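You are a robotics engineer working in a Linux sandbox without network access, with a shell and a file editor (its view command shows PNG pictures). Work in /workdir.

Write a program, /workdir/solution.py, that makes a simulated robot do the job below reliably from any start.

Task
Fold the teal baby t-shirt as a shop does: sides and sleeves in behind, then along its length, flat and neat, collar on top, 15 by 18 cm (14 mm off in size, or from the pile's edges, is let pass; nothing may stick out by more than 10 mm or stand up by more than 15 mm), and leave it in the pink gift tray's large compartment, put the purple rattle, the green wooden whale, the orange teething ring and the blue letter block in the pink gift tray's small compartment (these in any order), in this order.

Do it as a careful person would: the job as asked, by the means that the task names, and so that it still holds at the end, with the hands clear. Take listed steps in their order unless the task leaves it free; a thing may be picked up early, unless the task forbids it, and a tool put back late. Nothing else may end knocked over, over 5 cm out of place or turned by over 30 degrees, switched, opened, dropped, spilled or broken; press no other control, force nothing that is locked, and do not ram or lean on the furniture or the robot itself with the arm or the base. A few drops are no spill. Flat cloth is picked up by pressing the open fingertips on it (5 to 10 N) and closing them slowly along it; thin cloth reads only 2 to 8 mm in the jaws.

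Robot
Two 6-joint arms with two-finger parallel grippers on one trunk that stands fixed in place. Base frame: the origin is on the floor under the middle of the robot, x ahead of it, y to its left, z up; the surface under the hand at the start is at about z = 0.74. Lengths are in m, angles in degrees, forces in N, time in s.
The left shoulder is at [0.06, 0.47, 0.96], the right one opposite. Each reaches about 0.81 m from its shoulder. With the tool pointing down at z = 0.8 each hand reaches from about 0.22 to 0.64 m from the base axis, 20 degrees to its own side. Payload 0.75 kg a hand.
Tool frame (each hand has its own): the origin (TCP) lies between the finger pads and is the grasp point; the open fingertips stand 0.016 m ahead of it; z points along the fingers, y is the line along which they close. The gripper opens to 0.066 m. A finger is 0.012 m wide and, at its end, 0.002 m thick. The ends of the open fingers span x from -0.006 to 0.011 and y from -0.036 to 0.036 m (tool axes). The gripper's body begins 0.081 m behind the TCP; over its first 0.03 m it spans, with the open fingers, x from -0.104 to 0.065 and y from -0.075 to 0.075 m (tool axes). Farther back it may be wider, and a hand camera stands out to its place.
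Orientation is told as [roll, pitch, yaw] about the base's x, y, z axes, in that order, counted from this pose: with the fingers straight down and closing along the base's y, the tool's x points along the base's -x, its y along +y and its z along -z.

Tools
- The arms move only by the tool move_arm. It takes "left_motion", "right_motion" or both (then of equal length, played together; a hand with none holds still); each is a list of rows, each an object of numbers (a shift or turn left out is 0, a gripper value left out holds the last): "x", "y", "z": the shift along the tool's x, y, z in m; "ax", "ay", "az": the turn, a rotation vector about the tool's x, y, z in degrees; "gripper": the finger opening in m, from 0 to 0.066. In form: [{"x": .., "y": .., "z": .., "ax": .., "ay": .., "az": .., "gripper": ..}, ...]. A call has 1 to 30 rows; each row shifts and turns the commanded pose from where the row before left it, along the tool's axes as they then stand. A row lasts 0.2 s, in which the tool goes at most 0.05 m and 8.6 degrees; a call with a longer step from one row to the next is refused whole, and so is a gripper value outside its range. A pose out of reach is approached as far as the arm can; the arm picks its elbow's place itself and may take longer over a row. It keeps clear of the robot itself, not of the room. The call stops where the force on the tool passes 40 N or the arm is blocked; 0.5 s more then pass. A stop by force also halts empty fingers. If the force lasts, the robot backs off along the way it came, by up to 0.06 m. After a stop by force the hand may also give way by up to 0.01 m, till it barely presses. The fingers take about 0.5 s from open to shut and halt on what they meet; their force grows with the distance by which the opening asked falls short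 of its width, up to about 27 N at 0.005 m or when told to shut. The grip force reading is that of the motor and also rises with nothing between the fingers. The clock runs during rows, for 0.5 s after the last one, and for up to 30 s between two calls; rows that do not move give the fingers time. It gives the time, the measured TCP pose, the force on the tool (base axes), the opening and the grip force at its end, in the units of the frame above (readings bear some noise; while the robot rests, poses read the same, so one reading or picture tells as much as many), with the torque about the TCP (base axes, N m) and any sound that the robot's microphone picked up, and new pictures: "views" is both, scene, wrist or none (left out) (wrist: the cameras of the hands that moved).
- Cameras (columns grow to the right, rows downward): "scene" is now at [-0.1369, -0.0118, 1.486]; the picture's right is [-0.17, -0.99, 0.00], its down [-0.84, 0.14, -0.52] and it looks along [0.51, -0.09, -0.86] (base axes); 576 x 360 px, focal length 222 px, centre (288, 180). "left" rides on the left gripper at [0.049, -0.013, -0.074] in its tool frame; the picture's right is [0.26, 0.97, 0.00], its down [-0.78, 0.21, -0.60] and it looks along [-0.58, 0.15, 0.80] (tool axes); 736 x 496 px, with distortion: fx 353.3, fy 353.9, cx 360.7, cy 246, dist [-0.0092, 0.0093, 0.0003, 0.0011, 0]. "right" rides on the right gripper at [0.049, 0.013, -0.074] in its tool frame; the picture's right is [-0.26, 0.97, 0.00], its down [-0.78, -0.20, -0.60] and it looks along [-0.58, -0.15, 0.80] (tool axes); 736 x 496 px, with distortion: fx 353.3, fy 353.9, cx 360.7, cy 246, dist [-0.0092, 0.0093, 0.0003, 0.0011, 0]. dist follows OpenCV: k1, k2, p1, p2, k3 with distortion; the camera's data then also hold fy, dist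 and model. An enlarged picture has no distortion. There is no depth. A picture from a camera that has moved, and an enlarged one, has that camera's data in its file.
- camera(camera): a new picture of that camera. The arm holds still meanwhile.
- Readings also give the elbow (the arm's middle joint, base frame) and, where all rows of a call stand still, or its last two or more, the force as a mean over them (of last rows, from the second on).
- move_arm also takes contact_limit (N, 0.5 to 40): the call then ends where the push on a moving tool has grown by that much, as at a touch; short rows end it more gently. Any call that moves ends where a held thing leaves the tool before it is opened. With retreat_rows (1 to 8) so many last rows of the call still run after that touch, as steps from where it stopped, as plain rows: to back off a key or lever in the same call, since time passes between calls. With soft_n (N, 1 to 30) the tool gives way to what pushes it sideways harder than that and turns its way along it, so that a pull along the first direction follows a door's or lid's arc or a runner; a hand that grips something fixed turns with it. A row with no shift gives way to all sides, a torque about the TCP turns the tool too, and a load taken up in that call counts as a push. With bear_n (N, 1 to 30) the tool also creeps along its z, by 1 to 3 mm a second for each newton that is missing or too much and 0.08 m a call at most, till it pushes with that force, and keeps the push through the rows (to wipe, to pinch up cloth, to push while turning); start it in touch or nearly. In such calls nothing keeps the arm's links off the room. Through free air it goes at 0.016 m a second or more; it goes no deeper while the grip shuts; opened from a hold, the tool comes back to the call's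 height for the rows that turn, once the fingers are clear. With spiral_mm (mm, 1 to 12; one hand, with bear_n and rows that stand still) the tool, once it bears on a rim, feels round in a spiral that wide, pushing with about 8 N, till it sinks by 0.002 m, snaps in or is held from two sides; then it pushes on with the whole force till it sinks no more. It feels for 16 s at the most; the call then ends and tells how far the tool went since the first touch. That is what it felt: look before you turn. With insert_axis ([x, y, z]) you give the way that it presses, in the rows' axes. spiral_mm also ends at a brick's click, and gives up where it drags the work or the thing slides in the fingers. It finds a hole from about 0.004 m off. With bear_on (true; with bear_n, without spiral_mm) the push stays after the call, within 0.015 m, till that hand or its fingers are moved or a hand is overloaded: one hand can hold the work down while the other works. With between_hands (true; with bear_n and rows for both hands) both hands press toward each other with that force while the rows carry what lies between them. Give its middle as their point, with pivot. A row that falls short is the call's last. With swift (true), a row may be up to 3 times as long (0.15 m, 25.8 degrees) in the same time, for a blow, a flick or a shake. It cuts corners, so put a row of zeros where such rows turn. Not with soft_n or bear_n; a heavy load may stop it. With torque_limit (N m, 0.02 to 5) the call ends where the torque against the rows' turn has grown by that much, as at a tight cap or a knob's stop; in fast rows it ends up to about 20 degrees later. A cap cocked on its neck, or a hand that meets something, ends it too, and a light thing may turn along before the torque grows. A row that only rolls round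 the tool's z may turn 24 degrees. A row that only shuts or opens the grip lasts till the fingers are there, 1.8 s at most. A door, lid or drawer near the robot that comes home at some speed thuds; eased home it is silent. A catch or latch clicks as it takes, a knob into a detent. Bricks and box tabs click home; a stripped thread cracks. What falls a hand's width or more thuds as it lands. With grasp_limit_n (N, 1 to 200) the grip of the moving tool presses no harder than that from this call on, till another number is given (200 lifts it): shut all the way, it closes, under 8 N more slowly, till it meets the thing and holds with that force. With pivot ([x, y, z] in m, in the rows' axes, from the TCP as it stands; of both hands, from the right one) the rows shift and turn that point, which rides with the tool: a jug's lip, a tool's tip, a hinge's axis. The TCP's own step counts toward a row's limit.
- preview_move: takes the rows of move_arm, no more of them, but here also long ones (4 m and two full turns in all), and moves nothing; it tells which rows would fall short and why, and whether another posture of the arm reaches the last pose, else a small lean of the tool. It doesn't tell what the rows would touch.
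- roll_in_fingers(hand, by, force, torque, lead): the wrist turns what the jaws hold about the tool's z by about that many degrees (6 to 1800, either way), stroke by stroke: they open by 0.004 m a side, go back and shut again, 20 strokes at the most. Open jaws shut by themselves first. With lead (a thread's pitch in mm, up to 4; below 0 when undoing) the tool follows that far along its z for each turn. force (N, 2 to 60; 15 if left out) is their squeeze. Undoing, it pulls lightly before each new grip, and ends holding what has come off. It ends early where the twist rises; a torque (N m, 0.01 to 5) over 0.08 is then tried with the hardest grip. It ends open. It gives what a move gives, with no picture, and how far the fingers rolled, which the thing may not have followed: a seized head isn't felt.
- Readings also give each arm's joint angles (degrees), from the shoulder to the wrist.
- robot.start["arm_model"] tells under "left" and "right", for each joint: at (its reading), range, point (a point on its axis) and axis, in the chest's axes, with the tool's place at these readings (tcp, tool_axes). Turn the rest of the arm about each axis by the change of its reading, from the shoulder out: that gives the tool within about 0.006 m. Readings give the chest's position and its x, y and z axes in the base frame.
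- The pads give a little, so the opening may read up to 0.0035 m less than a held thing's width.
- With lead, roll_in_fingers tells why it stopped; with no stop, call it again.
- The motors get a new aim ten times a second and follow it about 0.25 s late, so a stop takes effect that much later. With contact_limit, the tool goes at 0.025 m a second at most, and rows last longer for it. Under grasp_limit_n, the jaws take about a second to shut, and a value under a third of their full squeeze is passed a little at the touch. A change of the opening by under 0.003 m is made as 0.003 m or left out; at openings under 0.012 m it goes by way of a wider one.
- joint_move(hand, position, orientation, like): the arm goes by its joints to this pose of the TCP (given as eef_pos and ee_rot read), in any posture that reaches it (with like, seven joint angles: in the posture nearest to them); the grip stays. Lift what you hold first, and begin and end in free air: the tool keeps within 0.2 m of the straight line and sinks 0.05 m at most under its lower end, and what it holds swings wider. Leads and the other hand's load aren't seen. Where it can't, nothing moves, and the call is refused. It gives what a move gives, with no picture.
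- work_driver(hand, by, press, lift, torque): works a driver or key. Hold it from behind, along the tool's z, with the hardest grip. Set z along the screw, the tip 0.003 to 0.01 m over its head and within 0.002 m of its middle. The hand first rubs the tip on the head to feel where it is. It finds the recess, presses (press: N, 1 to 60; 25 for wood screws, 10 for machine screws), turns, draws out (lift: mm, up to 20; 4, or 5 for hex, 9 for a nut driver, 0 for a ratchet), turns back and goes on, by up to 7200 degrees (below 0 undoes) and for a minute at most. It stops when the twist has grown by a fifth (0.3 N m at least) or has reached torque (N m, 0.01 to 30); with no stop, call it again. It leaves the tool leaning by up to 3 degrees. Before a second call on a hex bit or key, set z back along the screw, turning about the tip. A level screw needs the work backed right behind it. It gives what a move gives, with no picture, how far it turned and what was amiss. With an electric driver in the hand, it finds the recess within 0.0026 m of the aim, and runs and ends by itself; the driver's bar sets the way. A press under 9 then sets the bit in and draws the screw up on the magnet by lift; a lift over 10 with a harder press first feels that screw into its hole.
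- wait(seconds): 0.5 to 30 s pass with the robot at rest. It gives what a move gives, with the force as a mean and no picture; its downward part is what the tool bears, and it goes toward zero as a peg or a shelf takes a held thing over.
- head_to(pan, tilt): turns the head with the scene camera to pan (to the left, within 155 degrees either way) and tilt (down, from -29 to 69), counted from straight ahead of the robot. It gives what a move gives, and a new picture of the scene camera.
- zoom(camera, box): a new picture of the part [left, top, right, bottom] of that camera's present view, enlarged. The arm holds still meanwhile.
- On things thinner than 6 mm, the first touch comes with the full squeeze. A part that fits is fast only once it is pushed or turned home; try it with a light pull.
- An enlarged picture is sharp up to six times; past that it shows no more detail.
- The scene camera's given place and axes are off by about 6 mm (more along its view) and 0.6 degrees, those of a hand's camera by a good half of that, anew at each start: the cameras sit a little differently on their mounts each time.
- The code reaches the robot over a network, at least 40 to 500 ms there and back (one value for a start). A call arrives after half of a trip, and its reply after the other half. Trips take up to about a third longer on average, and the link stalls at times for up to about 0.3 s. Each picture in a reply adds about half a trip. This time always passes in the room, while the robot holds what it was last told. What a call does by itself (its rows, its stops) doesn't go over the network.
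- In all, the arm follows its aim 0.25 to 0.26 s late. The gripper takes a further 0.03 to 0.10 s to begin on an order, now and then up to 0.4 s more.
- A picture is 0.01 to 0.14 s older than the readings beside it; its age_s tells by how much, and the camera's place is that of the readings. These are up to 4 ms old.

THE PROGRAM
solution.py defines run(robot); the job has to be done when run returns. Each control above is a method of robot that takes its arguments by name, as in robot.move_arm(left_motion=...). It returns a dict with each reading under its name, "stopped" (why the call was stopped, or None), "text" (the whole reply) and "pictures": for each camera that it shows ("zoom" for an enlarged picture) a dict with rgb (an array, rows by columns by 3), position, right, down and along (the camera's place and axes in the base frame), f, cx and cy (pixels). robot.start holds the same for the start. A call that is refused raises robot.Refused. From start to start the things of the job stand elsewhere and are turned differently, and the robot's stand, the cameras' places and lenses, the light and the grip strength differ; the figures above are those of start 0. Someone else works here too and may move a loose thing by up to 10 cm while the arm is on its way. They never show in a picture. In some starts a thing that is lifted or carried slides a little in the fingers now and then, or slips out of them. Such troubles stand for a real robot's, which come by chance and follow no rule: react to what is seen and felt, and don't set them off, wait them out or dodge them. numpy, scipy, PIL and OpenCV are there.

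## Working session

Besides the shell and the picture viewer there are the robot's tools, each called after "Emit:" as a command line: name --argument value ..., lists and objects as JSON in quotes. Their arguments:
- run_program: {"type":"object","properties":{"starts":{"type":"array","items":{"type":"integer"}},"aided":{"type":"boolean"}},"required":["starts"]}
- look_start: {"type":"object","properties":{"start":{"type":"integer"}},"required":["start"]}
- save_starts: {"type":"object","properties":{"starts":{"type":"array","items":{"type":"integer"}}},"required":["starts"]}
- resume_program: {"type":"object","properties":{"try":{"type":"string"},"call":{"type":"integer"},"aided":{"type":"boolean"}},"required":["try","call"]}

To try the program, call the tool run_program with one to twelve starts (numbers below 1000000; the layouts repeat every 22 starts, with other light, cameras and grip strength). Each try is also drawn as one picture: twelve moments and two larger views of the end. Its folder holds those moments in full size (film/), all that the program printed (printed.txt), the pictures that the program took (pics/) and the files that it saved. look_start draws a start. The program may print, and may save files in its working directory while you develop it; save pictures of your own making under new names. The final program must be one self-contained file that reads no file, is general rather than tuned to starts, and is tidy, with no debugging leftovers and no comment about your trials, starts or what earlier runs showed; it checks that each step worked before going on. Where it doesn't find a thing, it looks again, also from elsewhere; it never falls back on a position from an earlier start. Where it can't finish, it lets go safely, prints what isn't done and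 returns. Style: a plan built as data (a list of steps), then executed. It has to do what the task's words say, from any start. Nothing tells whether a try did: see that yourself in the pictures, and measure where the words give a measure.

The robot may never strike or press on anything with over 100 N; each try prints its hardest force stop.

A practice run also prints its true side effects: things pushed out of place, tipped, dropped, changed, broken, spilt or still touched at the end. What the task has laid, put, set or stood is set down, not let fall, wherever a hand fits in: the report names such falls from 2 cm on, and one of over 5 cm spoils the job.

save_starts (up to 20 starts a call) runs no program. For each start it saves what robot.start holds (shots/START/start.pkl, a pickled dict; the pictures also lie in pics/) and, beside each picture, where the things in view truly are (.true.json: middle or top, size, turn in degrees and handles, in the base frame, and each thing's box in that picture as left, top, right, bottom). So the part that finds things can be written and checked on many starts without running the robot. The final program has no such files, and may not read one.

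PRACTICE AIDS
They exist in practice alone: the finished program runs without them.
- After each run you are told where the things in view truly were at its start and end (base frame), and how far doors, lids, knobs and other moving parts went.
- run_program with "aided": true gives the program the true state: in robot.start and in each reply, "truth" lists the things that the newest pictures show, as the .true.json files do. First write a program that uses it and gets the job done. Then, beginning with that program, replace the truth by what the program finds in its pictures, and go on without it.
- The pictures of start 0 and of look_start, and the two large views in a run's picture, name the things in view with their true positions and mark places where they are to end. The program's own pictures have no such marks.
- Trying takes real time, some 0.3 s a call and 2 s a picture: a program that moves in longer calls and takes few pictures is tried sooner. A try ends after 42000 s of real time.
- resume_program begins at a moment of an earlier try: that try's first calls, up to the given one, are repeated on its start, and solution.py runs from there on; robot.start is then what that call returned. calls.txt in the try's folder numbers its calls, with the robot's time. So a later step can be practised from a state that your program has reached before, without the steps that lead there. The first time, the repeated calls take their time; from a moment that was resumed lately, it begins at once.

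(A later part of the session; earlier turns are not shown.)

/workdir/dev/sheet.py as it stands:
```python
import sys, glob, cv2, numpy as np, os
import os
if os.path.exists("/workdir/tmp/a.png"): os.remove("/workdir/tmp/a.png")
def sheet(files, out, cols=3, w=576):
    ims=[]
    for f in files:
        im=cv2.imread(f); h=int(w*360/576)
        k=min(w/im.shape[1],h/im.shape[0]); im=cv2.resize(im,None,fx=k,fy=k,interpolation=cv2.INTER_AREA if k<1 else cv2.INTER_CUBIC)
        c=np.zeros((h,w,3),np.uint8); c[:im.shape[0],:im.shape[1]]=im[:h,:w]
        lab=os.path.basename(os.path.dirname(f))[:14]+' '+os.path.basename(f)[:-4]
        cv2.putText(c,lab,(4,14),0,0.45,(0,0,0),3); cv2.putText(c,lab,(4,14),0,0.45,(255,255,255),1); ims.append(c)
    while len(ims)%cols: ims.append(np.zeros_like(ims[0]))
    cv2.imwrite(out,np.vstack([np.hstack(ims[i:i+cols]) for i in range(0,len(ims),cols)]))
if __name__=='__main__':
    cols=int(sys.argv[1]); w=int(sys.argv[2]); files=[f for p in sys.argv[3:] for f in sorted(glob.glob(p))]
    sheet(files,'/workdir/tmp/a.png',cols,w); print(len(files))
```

View /workdir/tmp/a.png

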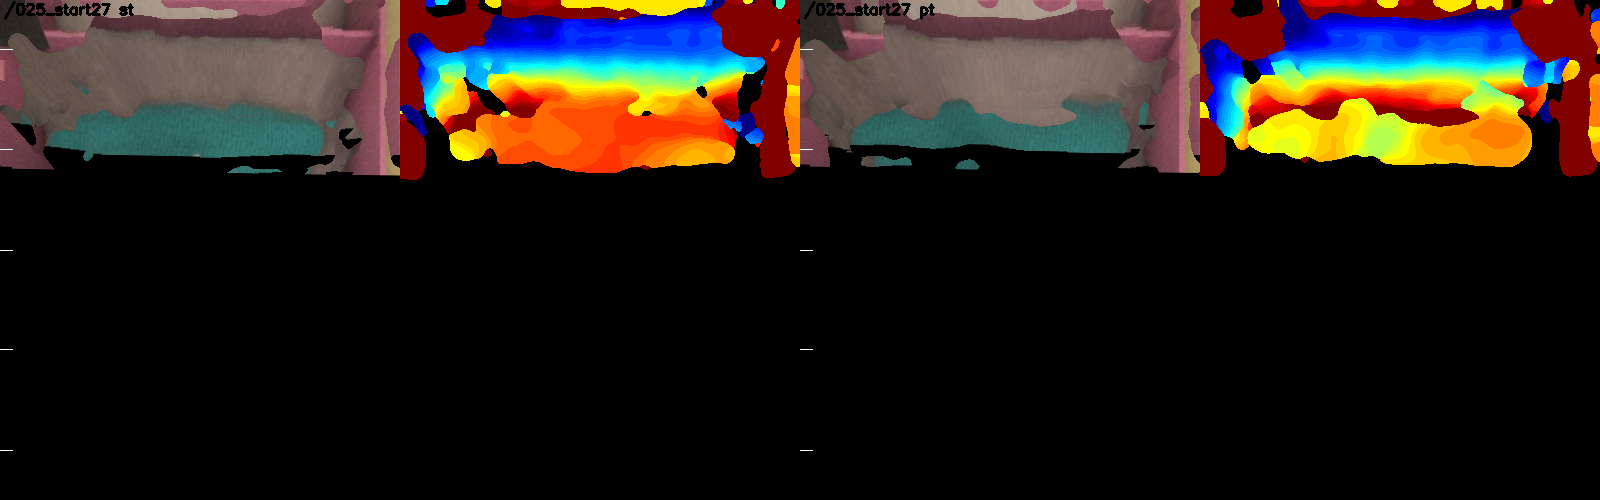

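View /workdir/tmp/b.png

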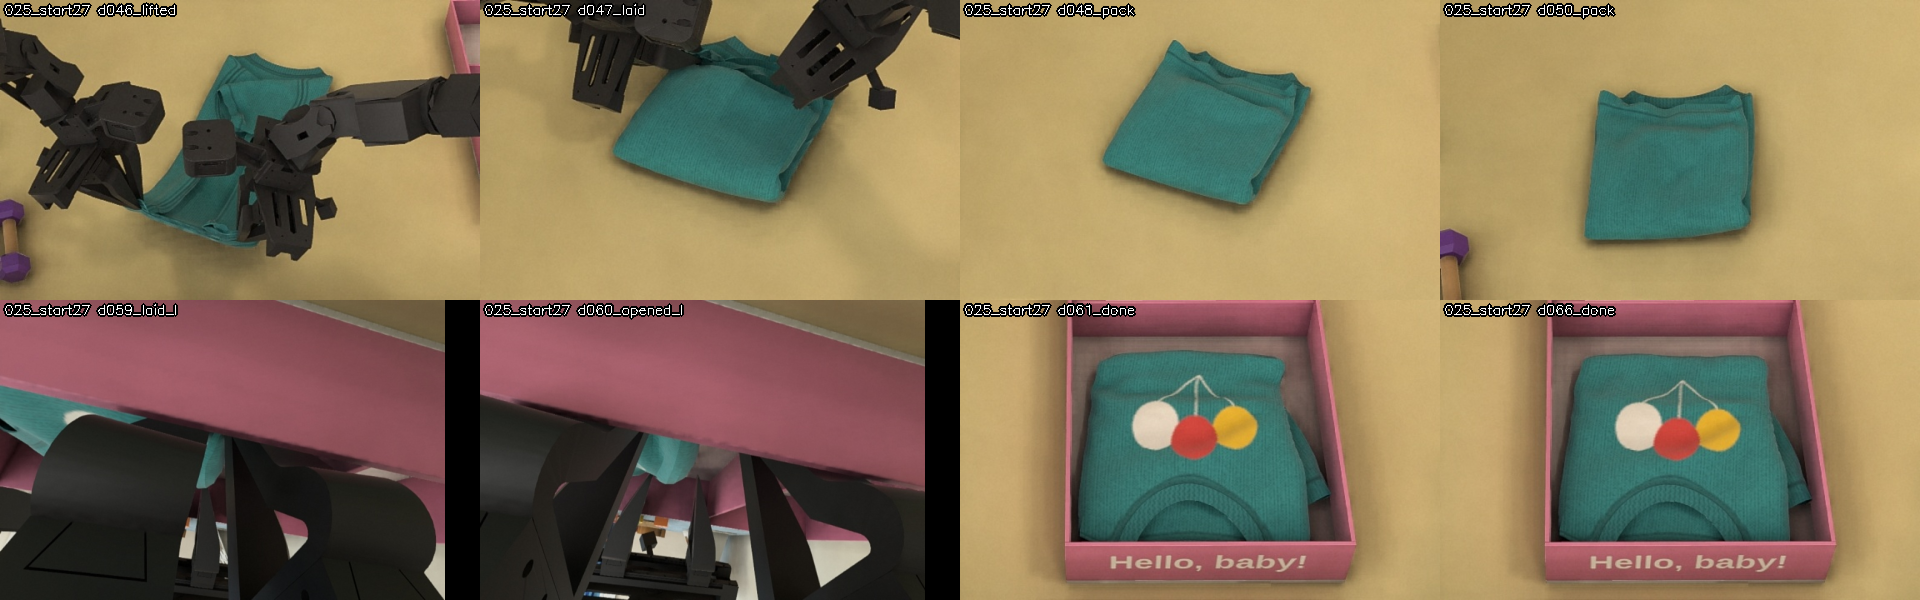

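```bash
cd /workdir && for r in 013 014 017 018 019; do echo "== $r"; sed -n '/^def lay_in/,/^def true_tray\|^def run/p' runs/${r}_start114/solution.py | grep -v "snap\|note\|^$" | head -14 | cut -c1-210; ls runs/${r}_start114 | grep jpg | sed 's/.jpg//' | tr '\n' ' '; echo; done
```

```text
== 013
d001_strip d002_press_l d003_press_r d004_shut_l d005_shut_r d006_end d007_end_l d008_end_r d009_done 
== 014
def lay_in(rig, pack, tray, P):
    h = 'right'; arm = rig.arms[h]
    point = pack.at(P['depth'], 0, 0.007)
    axes = rolled(orient(pack.angle + 90), -pack.u, P['roll'])
    axes = arm.leaned(point - 0.02 * pack.u + 0.01 * UP, axes, pack.angle + 90)[1]
    lean = np.degrees(np.arcsin(axes[:, 2] @ pack.v))
    pinch(rig, {h: (point, -pack.u, axes)}, P['depth'] + P['gap'], P['press'])
    arm.trim = np.zeros(3)
    hang = P['hang']
    def arc(k):
        return np.sin(k * np.pi / 2) ** (2 / P['p']), np.cos(k * np.pi / 2) ** (2 / P['p'])
    up = orient(pack.angle + 90, lean)
    rig.go(*[{h: arm.leaned(pack.at(0.02 + 0.3 * hang * (1 - arc(k)[0]), 0, 0.012 + (hang + 0.03) * arc(k)[1]), up)} for k in (0.8, 0.6, 0.4, 0.2, 0)], step=0.015)
    axes = orient(tray.angle + 90, lean)
d001_strip d002_press_l d003_press_r d004_shut_l d005_shut_r d006_lifted d007_pack d008_press_r d009_shut_r d010_hang d011_hang_r d012_over d013_low d014_laid d015_laid_r d016_open_r d017_done_r d018_done 
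== 017
def lay_in(rig, pack, tray, P):
    def poses(at, u, height, roll=0):
        return {h: rig.arms[h].leaned(at.at(u, SIDE[h] * P['v'], height), rolled(orient(at.angle - 90 * SIDE[h], P['tilt']), at.u, roll), at.angle - 90 * SIDE[h]) for h in HANDS}
    u = 0.18 - P['depth']
    grasps = {h: (tip, pack.u, axes) for h, (tip, axes) in poses(pack, u, 0.008, P['roll']).items()}
    pinch(rig, grasps, P['depth'] + P['gap'], P['press'])
    for h in HANDS: rig.arms[h].trim = np.zeros(3)
    rig.go(poses(pack, u + 0.008, 0.04), poses(pack, u - 0.02, 0.12), poses(pack, u - 0.04, 0.19), step=0.015)
    rig.go(poses(pack, u - 0.04, 0.225), poses(tray, 0.06, 0.22), step=0.02, spin=4)
    rig.go(poses(tray, 0.075, 0.19), poses(tray, 0.09, 0.165), step=0.015)
    rig.go(*[poses(tray, u, z) for u, z in ((0.07, 0.145), (0.03, 0.12), (-0.015, 0.075), (-0.045, 0.035), (-0.06, 0.017))], step=0.012)
    rig.settle(HANDS, 0.003, (1, 1, 0), 1)
    rig.jaws(HANDS, [0.016, 0.03, 0.04, 0.04])
    rig.go(poses(tray, -0.064, 0.05), poses(tray, -0.064, 0.12), step=0.012)
d001_pack d002_wall_r d003_tray d004_press_l d005_press_r d006_shut_l d007_shut_r d008_hang d009_hang_r d010_low d011_laid d012_laid_r d013_done d014_stereo_r d015_stereo_r d016_stereo_r d017_stereo_r 
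== 018
def lay_in(rig, pack, tray, P):
    def poses(at, u, height, roll=0):
        return {h: rig.arms[h].leaned(at.at(u, SIDE[h] * P['v'], height), rolled(orient(at.angle - 90 * SIDE[h], P['tilt']), at.u, roll), at.angle - 90 * SIDE[h]) for h in HANDS}
    u = P['edge'] - P['depth']; width = P['depth'] + P['gap']
    def roll(o): return min(P['most'], np.degrees(np.arcsin(min(1, P['thick'] / o))))
    def at(o): return poses(pack, u + width / 2 - P['creep'] * (width - o) / 2, 0.003 + o / 2 * np.sin(np.radians(roll(o))), roll(o))
    lower(rig, at(width), [0.036, 0.02, 0.009], width)
    press(rig, at(width), P['press'])
    steps = np.arange(width - 0.004, 0.011, -0.004)
    for part in np.array_split(steps, 3):
        rig.play({h: [(*rig.arms[h].pushing((at(o)[h][0] + dz[h] * UP, at(o)[h][1]), -P['press'] * UP), o) for o in part] for h in HANDS})
    rig.jaws(HANDS, [0, 0])
    for h in HANDS: rig.arms[h].trim = np.zeros(3)
    rig.go(poses(pack, u + 0.008, 0.04), step=0.012)
d001_press_l d002_o32_l d003_o20_l d004_o12_l d005_shut_l d006_up_l 
== 019
def lay_in(rig, pack, tray, P):
    def poses(at, u, height, roll=0):
        return {h: rig.arms[h].leaned(at.at(u, SIDE[h] * P['v'], height), rolled(orient(at.angle - 90 * SIDE[h], P['tilt']), at.u, roll), at.angle - 90 * SIDE[h]) for h in HANDS}
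    u = P['edge'] - P['depth']; width = P['depth'] + P['gap']
    def roll(o): return min(P['most'], np.degrees(np.arcsin(min(1, P['thick'] / o))))
    def at(o): return poses(pack, u + width / 2 - P['creep'] * (width - o) / 2, 0.003 + o / 2 * np.sin(np.radians(roll(o))), roll(o))
    lower(rig, at(width), [0.036, 0.02, 0.009], width)
    press(rig, at(width), P['press'])
    steps = np.arange(width - 0.004, 0.011, -0.004)
    for part in np.array_split(steps, 3):
        rig.play({h: [(*rig.arms[h].pushing((at(o)[h][0] + dz[h] * UP, at(o)[h][1]), -P['press'] * UP), o) for o in part] for h in HANDS})
    rig.jaws(HANDS, [0, 0])
    for h in HANDS: rig.arms[h].trim = np.zeros(3)
    rig.go(poses(pack, u + 0.008, 0.04), step=0.012)
d001_press_l d002_o41_l d003_o25_l d004_o13_l d005_shut_l d006_up_l d007_hang d008_hang_r d009_low d010_laid d011_laid_r d012_done d013_stereo_r d014_stereo_r d015_stereo_r d016_stereo_r 
```

```bash
cd /workdir && python3 dev/sheet.py 4 460 runs/014_start114/d018* runs/017_start114/d004* runs/017_start114/d006* runs/017_start114/d008* runs/017_start114/d013* runs/019_start114/d001* runs/019_start114/d003* runs/019_start114/d005* runs/019_start114/d006* runs/019_start114/d007* runs/019_start114/d012* runs/015_start114/d0*done.jpg; grep -h "^    P = \|P = dict\|P=dict" runs/01[5789]_start114/solution.py | cut -c1-200
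```

```text
12
```

View /workdir/tmp/a.png

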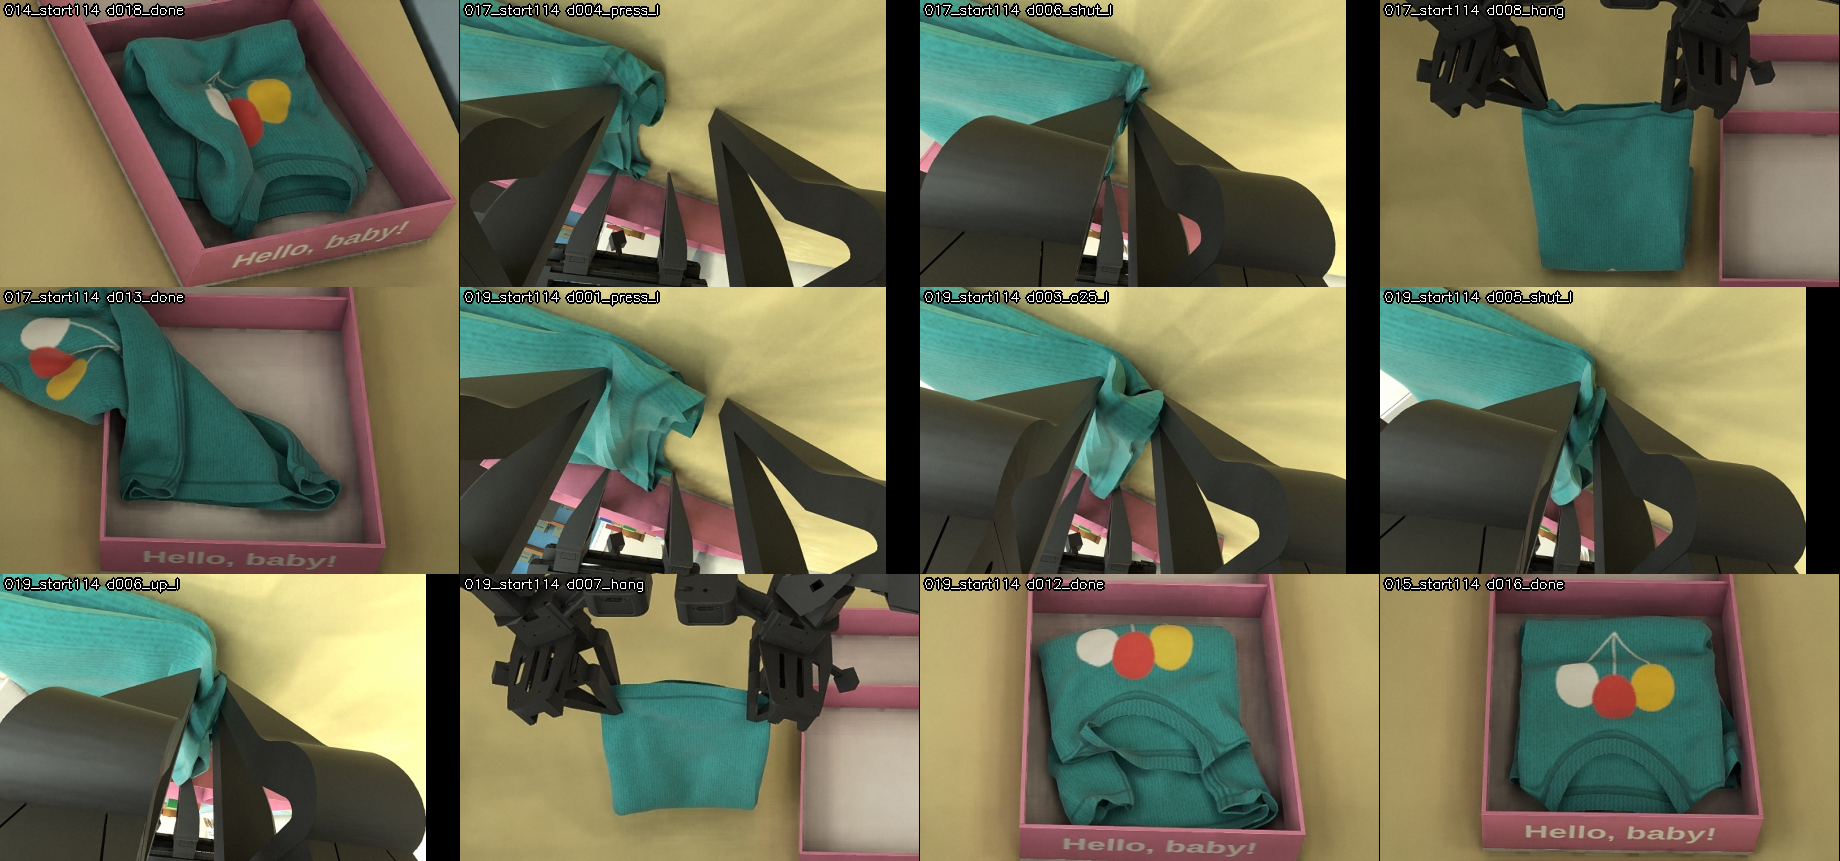

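```bash
cd /workdir && python3 dev/sheet.py 3 600 runs/025_start27/d0*hang.jpg runs/024_start39/d0*hang.jpg runs/015_start114/d0*hang.jpg runs/015_start114/d0*low.jpg runs/015_start114/d0*laid.jpg $(ls runs/025_start27/d0*fold.jpg | tail -1); grep -v '^#' runs/025_start27/log.txt | grep -B7 -A6 "^lay_in" | sed -n '1,22p' | cut -c1-150
```

```text
6
lower     w1553 t321.1 | l [366 172 781] e[-2  3 -3] r[1 0 0] F[0 1 3] o40.0 g0 | r [367  69 779] e[-2 -4 -5] r[-1  0  0] F[1 0 3] o39.5 g0 
lower     w1561 t322.2 | l [365 170 766] e[-3  2 -2] r[1 1 0] F[-4  3  4] o40.0 g0 | r [367  69 762] e[-2 -3 -6] r[-1  1  0] F[-5 -7  4] o39.5 g0 
lower     w1570 t323.3 | l [366 168 756] e[-2 -1 -1] r[1 1 0] F[-5  3  5] o40.0 g0 | r [369  72 756] e[-1 -1 -1] r[-1  1  0] F[-5 -8  4] o39.5 g0 
press     w1587 t324.9 | l [369 166 751] e[ 3 -5  6] r[0 0 0] F[-6  6 14] o40.3 g1 | r [370  73 749] e[3 5 8] r[0 0 0] F[-5 -7  7] o39.8 g0 
press     w1600 t326.2 | l [369 166 751] e[ 4 -7  7] r[-1  0  0] F[-3  1 12] o40.0 g0 | r [370  73 749] e[ 5  9 15] r[ 1 -1  0] F[-3 -5 10] o39.5 g0 
pinch     w1647 t329.9 | l [373 166 753] e[ 9 -6  9] r[-1 -1  0] F[-1  1 12] o5.9 g26 | r [376  72 751] e[11  7 17] r[ 1 -1  0] F[ 0 -2 11] o7.3 g16 
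pinch     w1666 t331.4 | l [368 170 759] e[ -5   3 -11] r[1 1 0] F[ 3 -3 -5] o5.6 g26 | r [373  68 753] e[ -3  -3 -16] r[-1  1  0] F[ 3  5 -1] o7.0 g1
lay_in    w1712 t335.3 | l [373 172 922] e[ -5   3 -18] r[1 2 0] F[ 0 -1 -7] o5.6 g26 | r [374  71 910] e[ -6  -2 -30] r[-2  2  1] F[ 2  3 -5] o6.4 g1
lay_in    w1739 t338.6 | l [273 -29 950] e[ -2   4 -10] r[1 1 0] F[-6  9 -2] o5.6 g26 | r [ 273 -129  950] e[ -2   0 -10] r[-1  1  1] F[5 6 0] o6.4 g1
lay_in    w1817 t345.1 | l [466 -42 759] e[-10  -8   2] r[ 0  0 -1] F[-12  11  11] o5.6 g25 | r [ 469 -127  757] e[-7  4  0] r[0 0 0] F[-10  -4  10] o
settle    w1832 t345.9 | l [472 -40 760] e[-4 -5  3] r[ 0  1 -1] F[-13   8  10] o5.6 g27 | r [ 475 -129  756] e[-1  1 -1] r[0 0 1] F[-9 -3  8] o6.4 g1
lay_in    w1924 t352.6 | l [478 -36 759] e[ 2 -1  2] r[ 0  0 -1] F[-5  2  8] o38.9 g0 | r [ 478 -133  755] e[ 2 -2 -2] r[0 0 0] F[-6 -2  6] o39.2 g0 
lay_in    w1948 t355.7 | l [478 -20 838] e[  7  15 -32] r[2 2 0] F[-1  1 -5] o39.8 g0 | r [ 471 -140  848] e[  1  -9 -22] r[-1  2  0] F[ 1  1 -5] o39.
park      w1950 t359.2 | l [303 457 967] e[ 3 -3 -3] r[0 1 0] F[7 0 1] o39.8 g0 | r [ 300 -458  966] e[ 0  2 -4] r[0 1 0] F[6 0 1] o39.8 g0 
stereo    w1952 t362.6 | r [455 -87 873] e[-5 -5 -7] r[-1  1  0] F[-5 -7  1] o65.8 g0 
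stereo    w1954 t364.1 | r [496 -54 871] e[-4 -1 -9] r[-1  1  0] F[-7 -9  0] o65.8 g0 
stereo    w1955 t365.8 | r [ 455 -133  863] e[ -4  -1 -17] r[-1  2  0] F[ 6  8 -2] o65.8 g0 
stereo    w1957 t367.5 | r [416 -65 873] e[-4 -3 -7] r[-1  1  0] F[-5 -7  0] o65.8 g0 
park      w1959 t370.6 | r [ 299 -460  965] e[-1  0 -5] r[0 1 0] F[ 5  1 -2] o65.8 g0 
lay_in    w1961 t374.1 | r [ 468 -120  782] e[-2 -2 -3] r[0 1 0] F[1 0 2] o39.8 g0 
lay_in    w1973 t375.9 | r [ 469 -120  752] e[2 0 3] r[0 0 0] F[3 2 9] o39.8 g0 
lay_in    w1984 t377.2 | r [ 464 -124  776] e[ -6  -7 -24] r[-2  2  0] F[ 3  2 -4] o39.8 g0 
```

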